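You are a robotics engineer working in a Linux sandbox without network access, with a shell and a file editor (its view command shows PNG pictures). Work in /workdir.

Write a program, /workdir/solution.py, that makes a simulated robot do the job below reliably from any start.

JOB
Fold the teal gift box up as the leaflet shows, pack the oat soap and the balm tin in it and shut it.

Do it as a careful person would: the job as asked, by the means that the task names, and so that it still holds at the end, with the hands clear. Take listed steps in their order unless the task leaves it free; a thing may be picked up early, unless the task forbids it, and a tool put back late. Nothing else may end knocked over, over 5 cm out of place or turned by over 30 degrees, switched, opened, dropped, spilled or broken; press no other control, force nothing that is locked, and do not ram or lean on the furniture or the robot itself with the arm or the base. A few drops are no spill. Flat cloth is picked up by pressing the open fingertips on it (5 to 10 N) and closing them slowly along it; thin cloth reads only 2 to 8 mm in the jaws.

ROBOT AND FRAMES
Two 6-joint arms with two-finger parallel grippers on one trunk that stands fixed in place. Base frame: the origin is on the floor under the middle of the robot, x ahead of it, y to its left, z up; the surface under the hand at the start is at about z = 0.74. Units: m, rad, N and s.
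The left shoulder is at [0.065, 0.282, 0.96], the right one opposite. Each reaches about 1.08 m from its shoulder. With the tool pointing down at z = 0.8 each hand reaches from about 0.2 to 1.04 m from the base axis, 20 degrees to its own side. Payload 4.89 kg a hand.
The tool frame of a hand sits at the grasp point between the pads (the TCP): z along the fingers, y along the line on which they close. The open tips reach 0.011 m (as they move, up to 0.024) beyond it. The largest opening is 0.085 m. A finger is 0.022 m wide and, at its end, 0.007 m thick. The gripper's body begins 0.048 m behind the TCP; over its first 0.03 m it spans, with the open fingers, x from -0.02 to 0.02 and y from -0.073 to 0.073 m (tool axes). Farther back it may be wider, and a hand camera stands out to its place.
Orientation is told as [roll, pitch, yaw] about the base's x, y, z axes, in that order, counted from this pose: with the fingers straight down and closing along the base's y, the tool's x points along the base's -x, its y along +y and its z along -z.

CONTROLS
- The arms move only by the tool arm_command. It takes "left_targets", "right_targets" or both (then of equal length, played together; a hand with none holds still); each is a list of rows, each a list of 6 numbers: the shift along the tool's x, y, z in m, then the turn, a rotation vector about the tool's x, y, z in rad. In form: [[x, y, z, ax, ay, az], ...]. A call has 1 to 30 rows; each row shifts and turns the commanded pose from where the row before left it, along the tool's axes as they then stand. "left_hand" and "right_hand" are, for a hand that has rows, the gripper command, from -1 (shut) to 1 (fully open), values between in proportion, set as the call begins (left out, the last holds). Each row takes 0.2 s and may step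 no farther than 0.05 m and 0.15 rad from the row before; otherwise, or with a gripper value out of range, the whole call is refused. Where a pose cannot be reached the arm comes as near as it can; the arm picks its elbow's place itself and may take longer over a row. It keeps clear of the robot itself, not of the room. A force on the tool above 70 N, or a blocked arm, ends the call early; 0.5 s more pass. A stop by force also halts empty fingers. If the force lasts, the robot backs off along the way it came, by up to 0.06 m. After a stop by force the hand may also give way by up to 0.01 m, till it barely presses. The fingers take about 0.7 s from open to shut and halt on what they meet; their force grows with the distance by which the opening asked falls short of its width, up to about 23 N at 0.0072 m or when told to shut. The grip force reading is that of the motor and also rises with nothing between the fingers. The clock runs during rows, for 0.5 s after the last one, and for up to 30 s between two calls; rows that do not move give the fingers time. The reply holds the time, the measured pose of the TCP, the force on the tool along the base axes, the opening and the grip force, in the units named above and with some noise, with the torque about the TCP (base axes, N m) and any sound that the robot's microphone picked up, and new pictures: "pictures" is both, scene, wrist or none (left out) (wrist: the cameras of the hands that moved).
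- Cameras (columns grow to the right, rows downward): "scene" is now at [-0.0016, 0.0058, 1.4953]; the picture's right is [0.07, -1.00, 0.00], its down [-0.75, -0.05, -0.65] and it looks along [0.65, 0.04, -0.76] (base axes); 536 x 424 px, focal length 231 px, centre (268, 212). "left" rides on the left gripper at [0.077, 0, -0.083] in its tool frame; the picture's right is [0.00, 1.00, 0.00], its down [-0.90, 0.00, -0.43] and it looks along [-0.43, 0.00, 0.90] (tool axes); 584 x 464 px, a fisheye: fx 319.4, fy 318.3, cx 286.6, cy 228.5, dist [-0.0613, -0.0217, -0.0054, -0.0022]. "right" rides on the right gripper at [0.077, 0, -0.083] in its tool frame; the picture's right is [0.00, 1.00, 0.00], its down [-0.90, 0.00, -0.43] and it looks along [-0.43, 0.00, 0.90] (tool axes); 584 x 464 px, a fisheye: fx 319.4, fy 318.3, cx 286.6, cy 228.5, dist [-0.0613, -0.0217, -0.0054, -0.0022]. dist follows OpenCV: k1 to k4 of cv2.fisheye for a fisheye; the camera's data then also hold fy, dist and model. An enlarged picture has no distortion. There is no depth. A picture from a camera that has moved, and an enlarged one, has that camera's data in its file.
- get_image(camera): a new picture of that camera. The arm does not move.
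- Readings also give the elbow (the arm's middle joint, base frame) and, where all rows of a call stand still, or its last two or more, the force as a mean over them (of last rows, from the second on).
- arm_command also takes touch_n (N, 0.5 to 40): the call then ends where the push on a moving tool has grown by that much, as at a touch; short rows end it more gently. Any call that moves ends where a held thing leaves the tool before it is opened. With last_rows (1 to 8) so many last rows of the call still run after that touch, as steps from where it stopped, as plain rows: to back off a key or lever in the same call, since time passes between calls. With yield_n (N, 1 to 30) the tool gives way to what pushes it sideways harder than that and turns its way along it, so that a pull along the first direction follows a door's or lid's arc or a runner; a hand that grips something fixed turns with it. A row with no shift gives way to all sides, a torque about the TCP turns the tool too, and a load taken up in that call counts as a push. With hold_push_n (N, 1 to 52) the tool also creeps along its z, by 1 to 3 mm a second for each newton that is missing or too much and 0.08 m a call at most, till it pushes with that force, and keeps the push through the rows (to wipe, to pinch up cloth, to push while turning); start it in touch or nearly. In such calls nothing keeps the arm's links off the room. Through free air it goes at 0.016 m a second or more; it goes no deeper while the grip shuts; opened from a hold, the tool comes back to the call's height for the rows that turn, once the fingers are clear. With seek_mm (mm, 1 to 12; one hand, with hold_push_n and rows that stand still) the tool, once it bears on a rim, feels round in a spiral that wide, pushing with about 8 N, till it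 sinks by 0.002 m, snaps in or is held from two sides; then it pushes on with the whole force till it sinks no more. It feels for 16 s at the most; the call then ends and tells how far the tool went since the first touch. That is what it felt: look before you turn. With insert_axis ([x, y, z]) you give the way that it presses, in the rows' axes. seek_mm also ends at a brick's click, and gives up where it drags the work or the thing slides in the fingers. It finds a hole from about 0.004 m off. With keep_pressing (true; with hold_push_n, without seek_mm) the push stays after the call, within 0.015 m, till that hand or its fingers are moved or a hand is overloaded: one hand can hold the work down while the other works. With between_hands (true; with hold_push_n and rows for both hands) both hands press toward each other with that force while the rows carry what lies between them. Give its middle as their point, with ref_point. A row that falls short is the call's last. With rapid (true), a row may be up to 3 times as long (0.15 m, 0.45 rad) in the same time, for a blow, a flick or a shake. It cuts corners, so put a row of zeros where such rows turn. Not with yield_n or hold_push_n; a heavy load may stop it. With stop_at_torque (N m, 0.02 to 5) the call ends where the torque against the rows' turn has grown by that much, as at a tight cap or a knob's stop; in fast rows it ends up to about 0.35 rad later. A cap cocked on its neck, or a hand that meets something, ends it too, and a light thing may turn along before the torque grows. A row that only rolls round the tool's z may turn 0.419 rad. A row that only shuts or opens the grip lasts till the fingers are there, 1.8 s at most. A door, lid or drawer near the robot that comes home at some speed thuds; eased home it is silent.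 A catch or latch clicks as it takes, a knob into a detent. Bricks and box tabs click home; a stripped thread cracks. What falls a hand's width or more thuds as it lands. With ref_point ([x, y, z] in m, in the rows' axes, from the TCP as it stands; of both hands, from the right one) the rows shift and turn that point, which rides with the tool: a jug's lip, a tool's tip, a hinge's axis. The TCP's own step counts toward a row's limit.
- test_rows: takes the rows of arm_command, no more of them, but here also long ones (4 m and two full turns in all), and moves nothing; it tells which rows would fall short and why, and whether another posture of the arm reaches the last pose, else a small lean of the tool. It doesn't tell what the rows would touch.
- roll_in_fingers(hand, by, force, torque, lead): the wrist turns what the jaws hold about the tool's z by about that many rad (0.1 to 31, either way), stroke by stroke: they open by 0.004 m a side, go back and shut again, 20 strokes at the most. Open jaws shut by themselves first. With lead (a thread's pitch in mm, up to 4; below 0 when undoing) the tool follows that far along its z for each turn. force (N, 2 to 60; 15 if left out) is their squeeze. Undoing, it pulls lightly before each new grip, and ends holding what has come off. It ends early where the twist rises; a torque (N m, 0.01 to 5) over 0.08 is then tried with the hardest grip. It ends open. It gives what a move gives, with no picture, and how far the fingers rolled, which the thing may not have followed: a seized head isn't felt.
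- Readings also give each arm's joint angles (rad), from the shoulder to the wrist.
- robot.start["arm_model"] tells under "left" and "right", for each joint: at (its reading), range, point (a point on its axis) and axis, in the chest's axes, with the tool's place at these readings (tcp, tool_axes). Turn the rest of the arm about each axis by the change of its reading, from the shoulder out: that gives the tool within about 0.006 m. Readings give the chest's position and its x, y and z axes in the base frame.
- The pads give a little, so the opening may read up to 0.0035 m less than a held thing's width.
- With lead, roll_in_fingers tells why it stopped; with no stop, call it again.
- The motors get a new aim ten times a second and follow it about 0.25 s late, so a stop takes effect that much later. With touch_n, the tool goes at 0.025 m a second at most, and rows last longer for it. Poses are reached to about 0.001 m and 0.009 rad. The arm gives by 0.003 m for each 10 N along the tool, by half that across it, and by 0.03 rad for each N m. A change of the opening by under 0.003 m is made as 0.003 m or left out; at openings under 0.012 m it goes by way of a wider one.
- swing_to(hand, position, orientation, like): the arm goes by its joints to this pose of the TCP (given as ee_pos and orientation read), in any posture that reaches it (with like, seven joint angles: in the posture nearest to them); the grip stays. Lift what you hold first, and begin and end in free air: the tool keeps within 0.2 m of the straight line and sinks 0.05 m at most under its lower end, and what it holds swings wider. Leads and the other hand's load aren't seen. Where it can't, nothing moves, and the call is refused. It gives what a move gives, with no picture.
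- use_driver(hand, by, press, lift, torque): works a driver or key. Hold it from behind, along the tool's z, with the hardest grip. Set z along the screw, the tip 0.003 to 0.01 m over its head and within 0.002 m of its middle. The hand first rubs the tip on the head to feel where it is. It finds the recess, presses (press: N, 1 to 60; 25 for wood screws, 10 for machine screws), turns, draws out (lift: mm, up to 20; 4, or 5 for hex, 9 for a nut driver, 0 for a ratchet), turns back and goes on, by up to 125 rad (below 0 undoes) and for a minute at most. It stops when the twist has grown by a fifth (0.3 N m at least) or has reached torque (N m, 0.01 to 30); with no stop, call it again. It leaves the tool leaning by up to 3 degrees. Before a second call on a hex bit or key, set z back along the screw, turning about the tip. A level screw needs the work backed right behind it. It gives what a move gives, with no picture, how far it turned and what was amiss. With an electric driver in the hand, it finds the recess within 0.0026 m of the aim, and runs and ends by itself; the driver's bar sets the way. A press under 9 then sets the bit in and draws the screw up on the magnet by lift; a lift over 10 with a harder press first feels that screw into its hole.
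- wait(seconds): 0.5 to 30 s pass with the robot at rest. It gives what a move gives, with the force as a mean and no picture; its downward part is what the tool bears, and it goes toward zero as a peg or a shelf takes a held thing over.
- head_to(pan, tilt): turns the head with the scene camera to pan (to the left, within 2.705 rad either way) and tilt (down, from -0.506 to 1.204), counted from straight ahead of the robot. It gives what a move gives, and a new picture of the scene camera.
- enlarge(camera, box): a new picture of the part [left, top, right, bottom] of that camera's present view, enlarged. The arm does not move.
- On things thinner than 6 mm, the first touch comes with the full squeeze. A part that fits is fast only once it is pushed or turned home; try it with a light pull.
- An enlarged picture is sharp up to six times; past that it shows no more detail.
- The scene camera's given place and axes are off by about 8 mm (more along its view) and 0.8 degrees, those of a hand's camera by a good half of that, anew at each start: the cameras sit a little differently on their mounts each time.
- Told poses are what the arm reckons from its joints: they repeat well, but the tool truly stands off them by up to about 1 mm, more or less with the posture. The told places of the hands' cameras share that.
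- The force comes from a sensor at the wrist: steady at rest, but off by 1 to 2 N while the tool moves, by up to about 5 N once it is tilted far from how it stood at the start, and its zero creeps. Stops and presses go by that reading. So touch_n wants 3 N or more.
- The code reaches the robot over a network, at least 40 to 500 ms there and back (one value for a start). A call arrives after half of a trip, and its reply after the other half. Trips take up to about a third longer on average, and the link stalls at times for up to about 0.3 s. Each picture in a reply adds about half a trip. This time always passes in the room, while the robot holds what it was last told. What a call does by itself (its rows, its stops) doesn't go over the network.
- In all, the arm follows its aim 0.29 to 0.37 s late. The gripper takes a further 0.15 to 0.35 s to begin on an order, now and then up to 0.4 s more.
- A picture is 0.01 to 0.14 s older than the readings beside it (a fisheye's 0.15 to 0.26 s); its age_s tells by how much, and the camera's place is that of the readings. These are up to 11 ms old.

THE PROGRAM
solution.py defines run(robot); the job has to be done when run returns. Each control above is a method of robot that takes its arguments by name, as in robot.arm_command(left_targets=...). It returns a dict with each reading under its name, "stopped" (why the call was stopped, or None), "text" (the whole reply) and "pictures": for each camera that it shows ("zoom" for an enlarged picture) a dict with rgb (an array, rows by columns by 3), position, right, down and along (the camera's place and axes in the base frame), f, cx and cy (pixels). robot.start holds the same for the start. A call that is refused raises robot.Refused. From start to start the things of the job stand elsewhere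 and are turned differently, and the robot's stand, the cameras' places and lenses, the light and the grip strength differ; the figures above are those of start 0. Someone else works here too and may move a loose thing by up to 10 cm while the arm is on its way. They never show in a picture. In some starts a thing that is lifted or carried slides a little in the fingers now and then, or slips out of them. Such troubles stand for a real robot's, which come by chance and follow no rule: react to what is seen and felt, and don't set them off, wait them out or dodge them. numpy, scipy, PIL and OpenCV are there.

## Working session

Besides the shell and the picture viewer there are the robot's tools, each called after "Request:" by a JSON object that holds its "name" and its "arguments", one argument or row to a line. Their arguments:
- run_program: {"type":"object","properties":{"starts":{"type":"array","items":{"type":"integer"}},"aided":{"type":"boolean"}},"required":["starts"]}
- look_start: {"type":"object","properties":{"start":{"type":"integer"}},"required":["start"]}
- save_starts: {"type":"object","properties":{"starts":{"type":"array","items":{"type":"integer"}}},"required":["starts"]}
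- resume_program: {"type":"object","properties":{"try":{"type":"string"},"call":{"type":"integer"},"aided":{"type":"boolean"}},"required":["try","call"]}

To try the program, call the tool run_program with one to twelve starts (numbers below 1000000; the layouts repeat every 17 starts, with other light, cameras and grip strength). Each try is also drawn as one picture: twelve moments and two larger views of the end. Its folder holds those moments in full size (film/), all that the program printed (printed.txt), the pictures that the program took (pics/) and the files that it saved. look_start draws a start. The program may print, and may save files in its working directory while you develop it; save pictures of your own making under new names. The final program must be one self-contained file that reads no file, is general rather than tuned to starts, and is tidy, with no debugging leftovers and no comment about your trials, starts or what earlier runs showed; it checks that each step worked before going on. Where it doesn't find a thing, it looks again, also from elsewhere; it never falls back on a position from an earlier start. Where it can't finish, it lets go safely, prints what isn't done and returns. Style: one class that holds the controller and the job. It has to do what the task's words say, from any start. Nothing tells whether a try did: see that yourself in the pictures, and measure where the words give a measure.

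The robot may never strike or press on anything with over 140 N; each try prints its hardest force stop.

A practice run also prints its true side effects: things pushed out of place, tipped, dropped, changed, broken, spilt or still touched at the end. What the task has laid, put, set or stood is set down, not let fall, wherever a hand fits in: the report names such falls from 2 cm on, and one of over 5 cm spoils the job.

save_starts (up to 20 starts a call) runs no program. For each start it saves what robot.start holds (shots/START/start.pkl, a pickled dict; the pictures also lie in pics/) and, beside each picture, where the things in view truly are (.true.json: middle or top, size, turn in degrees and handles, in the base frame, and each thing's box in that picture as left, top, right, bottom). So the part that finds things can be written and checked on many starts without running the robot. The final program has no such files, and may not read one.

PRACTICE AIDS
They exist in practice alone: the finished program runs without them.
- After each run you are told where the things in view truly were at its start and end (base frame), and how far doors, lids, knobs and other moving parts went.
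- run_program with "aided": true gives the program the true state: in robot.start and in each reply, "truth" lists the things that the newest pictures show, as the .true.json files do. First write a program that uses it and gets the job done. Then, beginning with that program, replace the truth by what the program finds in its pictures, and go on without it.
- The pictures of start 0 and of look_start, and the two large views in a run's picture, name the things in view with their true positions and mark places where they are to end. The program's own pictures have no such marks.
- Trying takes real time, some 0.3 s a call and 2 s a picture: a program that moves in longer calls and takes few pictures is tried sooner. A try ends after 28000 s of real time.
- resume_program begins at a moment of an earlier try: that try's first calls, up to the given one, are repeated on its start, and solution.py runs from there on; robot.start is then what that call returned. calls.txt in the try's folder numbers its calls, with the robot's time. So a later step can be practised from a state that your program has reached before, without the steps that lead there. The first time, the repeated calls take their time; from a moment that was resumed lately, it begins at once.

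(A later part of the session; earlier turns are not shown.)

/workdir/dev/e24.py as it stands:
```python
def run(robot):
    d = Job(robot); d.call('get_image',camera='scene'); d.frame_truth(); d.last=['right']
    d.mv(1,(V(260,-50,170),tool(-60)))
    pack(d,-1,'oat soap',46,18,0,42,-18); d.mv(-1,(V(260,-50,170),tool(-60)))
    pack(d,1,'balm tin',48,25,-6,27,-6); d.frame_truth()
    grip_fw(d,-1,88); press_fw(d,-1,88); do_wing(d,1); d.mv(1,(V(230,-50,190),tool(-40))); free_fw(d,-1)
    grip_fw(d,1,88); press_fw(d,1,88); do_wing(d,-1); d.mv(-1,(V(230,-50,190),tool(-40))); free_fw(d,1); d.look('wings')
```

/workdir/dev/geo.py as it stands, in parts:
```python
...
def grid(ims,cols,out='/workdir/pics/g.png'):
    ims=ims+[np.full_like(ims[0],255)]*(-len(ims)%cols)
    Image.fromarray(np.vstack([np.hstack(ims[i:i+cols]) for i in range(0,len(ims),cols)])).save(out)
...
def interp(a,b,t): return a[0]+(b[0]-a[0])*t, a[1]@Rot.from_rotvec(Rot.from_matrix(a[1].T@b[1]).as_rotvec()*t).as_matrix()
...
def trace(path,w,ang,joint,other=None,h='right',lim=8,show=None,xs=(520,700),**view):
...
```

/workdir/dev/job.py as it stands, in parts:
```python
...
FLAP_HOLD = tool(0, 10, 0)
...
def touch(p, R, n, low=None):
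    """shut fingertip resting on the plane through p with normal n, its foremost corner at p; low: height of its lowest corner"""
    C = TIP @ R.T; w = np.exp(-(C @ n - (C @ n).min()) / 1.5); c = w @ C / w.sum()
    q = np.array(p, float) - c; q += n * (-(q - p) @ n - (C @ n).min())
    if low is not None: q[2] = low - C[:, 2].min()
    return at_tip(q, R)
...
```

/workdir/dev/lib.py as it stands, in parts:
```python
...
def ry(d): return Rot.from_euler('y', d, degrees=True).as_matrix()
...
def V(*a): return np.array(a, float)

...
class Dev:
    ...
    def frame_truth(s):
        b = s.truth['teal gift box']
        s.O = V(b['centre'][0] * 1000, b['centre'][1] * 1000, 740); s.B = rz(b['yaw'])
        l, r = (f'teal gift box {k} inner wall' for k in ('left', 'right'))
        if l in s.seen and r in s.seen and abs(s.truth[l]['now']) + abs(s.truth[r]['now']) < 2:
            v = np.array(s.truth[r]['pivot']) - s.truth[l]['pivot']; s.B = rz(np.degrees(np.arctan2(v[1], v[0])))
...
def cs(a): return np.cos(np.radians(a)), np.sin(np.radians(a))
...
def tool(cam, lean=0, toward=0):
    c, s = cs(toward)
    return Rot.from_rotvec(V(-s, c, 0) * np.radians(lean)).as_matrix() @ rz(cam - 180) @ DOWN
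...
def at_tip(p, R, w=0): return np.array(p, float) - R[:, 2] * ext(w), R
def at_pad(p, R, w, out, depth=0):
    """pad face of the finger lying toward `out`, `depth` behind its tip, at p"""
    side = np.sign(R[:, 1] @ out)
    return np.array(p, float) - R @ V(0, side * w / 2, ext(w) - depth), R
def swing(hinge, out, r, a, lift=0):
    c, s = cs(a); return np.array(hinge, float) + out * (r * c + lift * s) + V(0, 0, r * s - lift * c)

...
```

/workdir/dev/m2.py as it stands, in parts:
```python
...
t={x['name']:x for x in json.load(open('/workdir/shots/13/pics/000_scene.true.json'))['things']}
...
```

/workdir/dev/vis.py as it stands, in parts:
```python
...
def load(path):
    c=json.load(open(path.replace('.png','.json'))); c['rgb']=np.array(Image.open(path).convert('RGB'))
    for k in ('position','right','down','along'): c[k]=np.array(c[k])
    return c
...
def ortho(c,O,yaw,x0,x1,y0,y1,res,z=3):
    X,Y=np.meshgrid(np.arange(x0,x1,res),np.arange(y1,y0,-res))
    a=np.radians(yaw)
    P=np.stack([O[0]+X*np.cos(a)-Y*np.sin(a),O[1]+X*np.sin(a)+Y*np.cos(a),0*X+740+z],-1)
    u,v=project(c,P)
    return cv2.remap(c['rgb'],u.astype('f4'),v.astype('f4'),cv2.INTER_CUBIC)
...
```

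View /workdir/runs/042_start13/film.png

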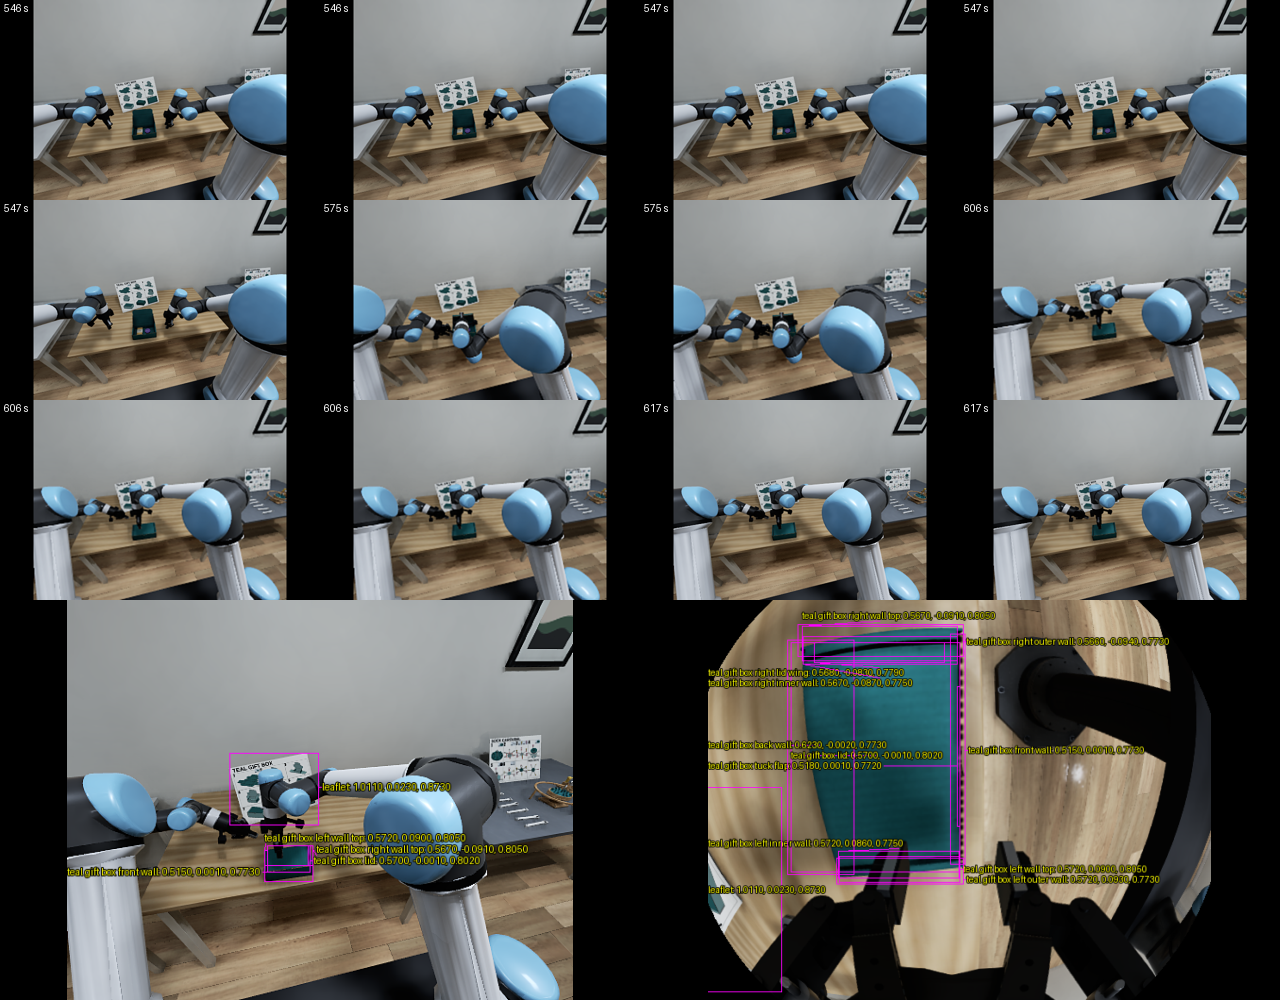

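```bash
cd /workdir/dev; ls ../runs/042_start13/film; python3 - <<'E'
import glob
from PIL import Image
fs=sorted(glob.glob('/workdir/runs/042_start13/film/*')); im=Image.open(fs[5]); print(im.size)
z=Image.open('/workdir/runs/042_start13/pics/322_zoom.png')
W=Image.new('RGB',(im.width+z.width,max(im.height,z.height))); W.paste(im,(0,0)); W.paste(z,(im.width,0)); W.save('/workdir/pics/s.png')
E
```

```text
00_546s.png
01_546s.png
02_547s.png
03_547s.png
04_547s.png
05_575s.png
06_575s.png
07_606s.png
08_606s.png
09_606s.png
10_617s.png
11_617s.png
(640, 400)
```

View /workdir/pics/s.png

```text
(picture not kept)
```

```bash
cd /workdir/dev
cat > lay.py <<'E'
from geo import *
from vis import *
import json
ims=[]
for n in range(17):
    c=load(f'/workdir/shots/{n}/pics/000_scene.png'); T=json.load(open(f'/workdir/shots/{n}/pics/000_scene.true.json')); T=T if isinstance(T,list) else T['things']; T={t['name']:t for t in T}
    im=ortho(c,(0,0),-90,-850,850,350,1300,4.0,0)
    px=lambda x,y:(int((850-y)/4),int((1300-x)/4))
    for y in range(-800,801,200): cv2.line(im,px(350,y),px(380,y),(255,0,0))
    for x in range(400,1300,200): cv2.line(im,px(x,850),px(x,820),(255,0,0))
    s=f'{n}'
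    for k in ('teal gift box','oat soap','balm tin','leaflet'):
        if k in T: x,y=np.array(T[k]['centre'][:2])*1000; cv2.circle(im,px(x,y),4,(255,0,255),1); s+=f" {k.split()[-1]}({x:.0f},{y:.0f},{T[k]['yaw']:.0f})"
    print(s,[k for k in T if not k.startswith(('teal','oat','balm','leaf'))],T.get('leaflet',{}).get('size')); cv2.putText(im,str(n),(4,14),0,.5,(255,0,0)); ims.append(im)
grid(ims,3)
E
python3 lay.py
```

```text
0 box(635,48,-76) soap(715,309,82) tin(594,-226,32) [] None
1 box(781,-38,97) soap(730,273,-83) tin(654,-319,116) [] None
2 box(751,-61,-58) soap(823,315,169) tin(784,-420,-17) [] None
3 box(607,72,-122) soap(835,294,167) tin(736,-237,42) [] None
4 box(794,13,46) soap(821,349,-71) tin(705,-275,-135) [] None
5 box(708,60,-96) soap(799,409,-53) tin(663,-238,-10) [] None
6 box(664,-5,67) soap(601,225,-53) tin(717,-369,-147) [] None
7 box(747,-127,-58) soap(791,344,28) tin(735,-386,-60) [] None
8 box(763,70,-48) soap(810,407,-165) tin(721,-202,-149) [] None
9 box(731,87,-157) soap(713,389,-112) tin(628,-284,-92) [] None
10 box(676,-154,-40) soap(782,267,169) tin(587,-351,59) [] None
11 box(728,119,-74) soap(607,388,-78) tin(770,-168,-34) [] None
12 box(684,-56,-74) soap(820,281,-22) tin(919,-249,-51) [] None
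13 box(625,-59,-86) soap(769,230,-104) tin(658,-347,-82) [] None
14 box(719,5,74) soap(678,362,166) tin(610,-336,110) [] None
15 box(686,82,-103) soap(843,288,-70) tin(653,-281,107) [] None
16 box(628,-134,-57) soap(576,99,-44) tin(637,-394,87) [] None
```

View /workdir/pics/g.png

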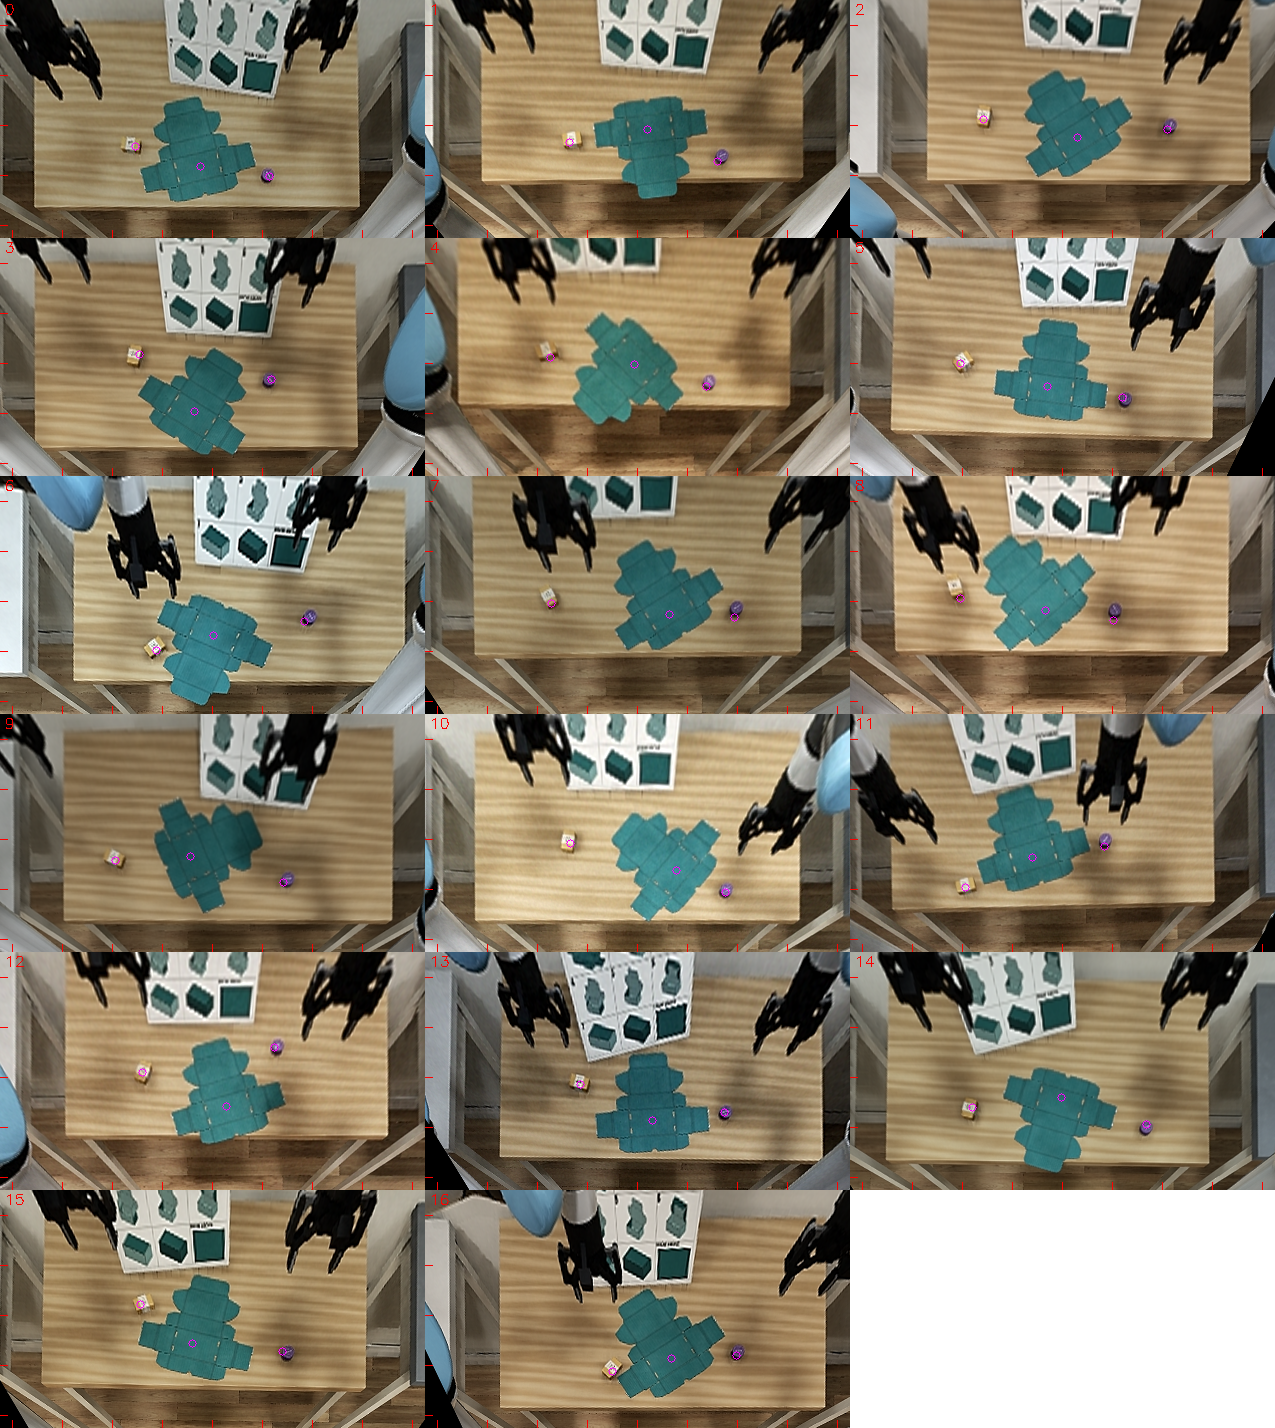

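```bash
cd /workdir/dev; cat m2.py | head -70; cat > t3.py <<'E'
from geo import *
exec(open('job.py').read())
M=mirror_pose
import geo
_n=geo.near
geo.near=lambda *a:' '.join(t for t in _n(*a).split() if not(t.startswith('l.') and ('FW' in t or ':LIW' in t)))
def lift(a,l,w=80): return at_pad(swing((97,54,1.5),Y,145,a,1.5),ry(15)@tool(0,l,90),w,Y)
ss=(M(at_tip((20,-30,5),tool(0,10,0),56)),56)
p=lift(1.5,15); print('lift'); trace([(p[0]+Y*25,p[1]),p]+[lift(a,15) for a in (10,30,50,70,85,97)],80,{'BW':8},'BW',ss,lim=8,xs=(460,630,650))
def push_path(peak=157):
    out=[]
    for a in (38,50,62,74,86,100,115,130,142,peak):
        c,n=cs(a); lean=np.interp(a,[45,80,150],[66,55,15]); t=np.interp(a,[45,90],[46,35]); R=tool(np.interp(a,[60,150],[t,0]),lean,t)
        out.append(touch(swing((50,54,1.5),Y,50,a,1.5),R,V(0,n,-c)))
    return out
print('push'); trace(push_path(),0,{'BW':45,'FW':85},'BW',(M(at_tip((185,0,5),FLAP_HOLD,80)),80),lim=10,xs=(460,650))
E
python3 t3.py
```

```text
from vis import *
from scipy.optimize import least_squares
from scipy.spatial.transform import Rotation as Rot
from scipy.ndimage import map_coordinates
O=np.array([625,-59.]); 
import json
t={x['name']:x for x in json.load(open('/workdir/shots/13/pics/000_scene.true.json'))['things']}
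v=np.array(t['teal gift box right inner wall']['pivot'])-t['teal gift box left inner wall']['pivot']; yaw0=np.degrees(np.arctan2(v[1],v[0])); print(yaw0)
cams=[load(f'/workdir/runs/003_start13/pics/{n}_right.png') for n in('003','006','009','011')]
# half outline as separate line segments (x0,y0,x1,y1), outward normal on the right
S=[(14,-113.5,86,-113.5),(93,-112,111,-111),(116,-109.5,135,-98),(137.5,-94,137.5,-63),(141,-54,154,-54),(159,-50,220,-47),(223,-44,223,-40),(223,-15,223,15),(223,40,223,44),(220,47,159,50),(154,54,141,54),(137.5,63,137.5,94),(135,98,116,109.5),(111,111,99,112),
(97,124,110,133),(114,138,124,151),(127,156,132,170),(134,177,134,194),(130,198,86,214),(78,226,77,258),(75,267,68,274),(60,277,0,277)]
S=np.array(S,float); n=len(S)
def cam2(c,m):
    R=np.array([c['right'],c['down'],c['along']]).T; c=dict(c); c['position']=c['position']+R@m[:3]/1000
    R=R@Rot.from_rotvec(m[3:6]/300).as_matrix(); c['right'],c['down'],c['along']=R.T; return c
def pts(x,si,t,sg,off=0):
    a,b=S[si,:2],S[si,2:]; d=b-a; nn=np.c_[d[:,1],-d[:,0]]/np.linalg.norm(d,axis=1)[:,None]
    o=x[9:].reshape(n,2)[si]; p=a+d*t[:,None]+nn*(o[:,0]*(1-t)+o[:,1]*t+off)[:,None]; p[:,0]*=sg
    A=np.radians(yaw0+x[8]/4); return np.c_[O[0]+x[6]+p[:,0]*np.cos(A)-p[:,1]*np.sin(A),O[1]+x[7]+p[:,0]*np.sin(A)+p[:,1]*np.cos(A),0*t+743]
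si=np.concatenate([[i]*max(3,int(np.hypot(*(s[2:]-s[:2]))/1.5)) for i,s in enumerate(S)]); t=np.concatenate([np.linspace(0,1,(si==i).sum()) for i in range(n)])
si=np.r_[si,si]; t=np.r_[t,t]; sg=np.repeat([1,-1],len(t)//2)
x=np.zeros(9+2*n)
for it,rng in enumerate((9,6,4,3.5,3.5,3.5)):
    obs=[]
    for c in cams:
        im=c['rgb'].astype(float); ch=im[...,0]; tl=(im[...,2]-im[...,0])/(im.sum(-1)+30); cc=cam2(c,x)
        offs=np.arange(-rng,rng+.01,.25); uv=np.array([project(cc,pts(x,si,t,sg,o)) for o in offs])
        pr=map_coordinates(ch,[uv[:,1],uv[:,0]],order=1); tt=map_coordinates(tl,[uv[:,1],uv[:,0]],order=1)
        ok=(tt[0]>.12)&(tt[-1]<-.05)&(pr[-1]-pr[0]>50)
        k=np.argmax(pr>(pr[:2].mean(0)+pr[-2:].mean(0))/2,0); j=np.arange(len(t))
        u=uv[k,:,j]; nn=uv[-1].T-uv[0].T; tg=np.array(project(cc,pts(x,si,t+.01,sg))).T-np.array(project(cc,pts(x,si,t,sg))).T; nn=np.c_[tg[:,1],-tg[:,0]]; nn/=np.linalg.norm(nn,axis=1)[:,None]
        obs.append((ok,u,nn))
    def res(x):
        P=pts(x,si,t,sg); r=[((np.array(project(cam2(c,x),P)).T-u)*nn).sum(1)[ok] for c,(ok,u,nn) in zip(cams,obs)]
        return np.concatenate(r+[x[:6]/10,x[6:9]*(.5,3,.5),x[9:]*(2 if it<2 else .05)])
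    r=least_squares(res,x,loss='soft_l1',f_scale=.4); x=r.x; print(it,np.median(np.abs(r.fun)).round(2),len(r.fun),x[:9].round(1))
for s,o in zip(S,x[9:].reshape(n,2)):
    d=s[2:]-s[:2]; nn=np.array([d[1],-d[0]])/np.linalg.norm(d); print((s[:2]+nn*o[0]).round(1),(s[2:]+nn*o[1]).round(1))
ims=[]
for c,(x0,x1,y0,y1) in ((cams[1],(60,245,-125,125)),(cams[3],(-160,0,40,290))):
    res_=.25; im=np.ascontiguousarray(ortho(cam2(c,x),O+x[6:8],yaw0+x[8]/4,x0,x1,y0,y1,res_))
    T=lambda p:(int((p[0]-x0)/res_),int((y1-p[1])/res_))
    for xx in range(x0,x1,10):
        for yy in range(y0//10*10,y1,10): cv2.circle(im,T((xx,yy)),1,(255,0,0))
    for xx in range(x0,x1,20): cv2.putText(im,str(xx),T((xx,y0+2)),0,.4,(255,0,0))
    for yy in range(y0//20*20,y1,20): cv2.putText(im,str(yy),T((x0+1,yy)),0,.4,(255,0,0))
    ims.append(im)
Image.fromarray(np.hstack(ims)).save('/workdir/pics/m.png')
lift
0 8 r.pad+:RLW=5 r.pad-:table=-1 r.back-:table=5  q7=-1.5
1 14 r.pad+:RBE=7 r.pad+:RLW=4 r.pad-:table=-1 r.pad-:RLW=0 r.back-:table=5 r.knuck-:RLW=5  q7=-1.4
2 19 r.pad-:RLW=0 r.back-:RLW=7  q7=-1.4
3 35 r.pad-:lid=8 r.pad-:RLW=0 r.back-:RLW=7  q7=-1.4
4 53 r.pad-:lid=7 r.pad-:RLW=1  q7=-1.4
5 71 r.pad-:lid=5 r.pad-:RLW=1  q7=-1.4
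6 85 r.pad-:lid=4 r.pad-:RLW=-0 r.back-:RLW=8  q7=-1.4
7 98 r.pad-:lid=5 r.pad-:RLW=2 l.coup+:lid=-1  q7=-1.4
push
0 47 r.pad+:BW=8 r.back+:BW=9 r.knuck+:lid=8 r.knuck+:RLW=3 r.coup+:lid=9 r.coup+:RLW=1 r.body:RLW=2 r.cam:table=-20 r.block:lid=4 r.block:RLW=-1  UNREACH650:100 q7=-2.7
1 56 r.pad+:BW=5 r.pad+:lid=10 r.back+:BW=6 r.knuck+:lid=8 r.knuck+:RLW=2 r.coup+:lid=8 r.coup+:RLW=0 r.pad-:BW=9 r.body:RLW=5 r.cam:table=-8 r.block:RLW=-1  UNREACH650:112 q7=-2.6
2 68 r.pad+:BW=5 r.back+:BW=6 r.knuck+:lid=8 r.knuck+:RLW=3 r.coup+:lid=7 r.coup+:RLW=-0 r.body:RLW=10 r.cam:table=7 r.block:RLW=7  UNREACH650:135 q7=-2.5
3 81 r.pad+:BW=7 r.back+:BW=6 r.knuck+:lid=8 r.knuck+:RLW=6 r.coup+:lid=8 r.coup+:RLW=-0  UNREACH650:174 q7=-2.3
4 92 r.pad+:BW=6 r.back+:BW=5 r.knuck+:lid=7 r.knuck+:RLW=7 r.coup+:lid=9 r.coup+:RLW=0  UNREACH650:215 q7=-2.1
5 101 r.pad+:BW=2 r.pad+:lid=10 r.back+:BW=1 r.back+:lid=6 r.knuck+:lid=6 r.knuck+:RLW=6 r.coup+:lid=6 r.coup+:RLW=1 r.pad-:BW=8  UNREACH650:258 q7=-1.9
6 115 r.pad+:BW=0 r.pad+:lid=7 r.back+:BW=0 r.back+:lid=3 r.pad-:BW=5 l.block:LLW=10  UNREACH650:300 q7=-1.7
7 130 r.pad+:BW=-0 r.pad+:lid=8 r.back+:BW=2 r.back+:lid=5 r.pad-:BW=4  UNREACH650:338 q7=-1.5
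8 142 r.pad+:BW=-0 r.back+:BW=4 r.back+:lid=6 r.pad-:BW=3  UNREACH650:366 q7=-1.3
9 157 r.pad+:BW=-0 r.back+:BW=6 r.back+:lid=7 r.pad-:BW=2  UNREACH650:385 q7=-1.2
```

```bash
cd /workdir; ls; ls dev; wc -l dev/*.py
```

```text
dev
pics
runs
shots
solution.py
start0
e1.py
e10.py
e11.py
e12.py
e13.py
e14.py
e15.py
e16.py
e17.py
e18.py
e19.py
e2.py
e20.py
e21.py
e22.py
e23.py
e24.py
e25.py
e3.py
e4.py
e5.py
e6.py
e7.py
e8.py
e9.py
geo.py
job.py
job_old.py
lay.py
lib.py
m1.py
m2.py
mk.sh
o2.py
o3.py
o4.py
opt.py
sh.py
t1.py
t2.py
t3.py
vis.py
   17 dev/e1.py
    3 dev/e10.py
    3 dev/e11.py
    8 dev/e12.py
    3 dev/e13.py
    6 dev/e14.py
   15 dev/e15.py
   12 dev/e16.py
    4 dev/e17.py
    6 dev/e18.py
    5 dev/e19.py
   22 dev/e2.py
   14 dev/e20.py
    4 dev/e21.py
   13 dev/e22.py
    5 dev/e23.py
    7 dev/e24.py
    4 dev/e25.py
   14 dev/e3.py
   18 dev/e4.py
   24 dev/e5.py
   12 dev/e6.py
    3 dev/e7.py
   16 dev/e8.py
   29 dev/e9.py
  162 dev/geo.py
  281 dev/job.py
   66 dev/job_old.py
   15 dev/lay.py
  260 dev/lib.py
   13 dev/m1.py
   49 dev/m2.py
   14 dev/o2.py
   14 dev/o3.py
    5 dev/o4.py
   45 dev/opt.py
    8 dev/sh.py
    8 dev/t1.py
    8 dev/t2.py
   16 dev/t3.py
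   30 dev/vis.py
 1261 total
```

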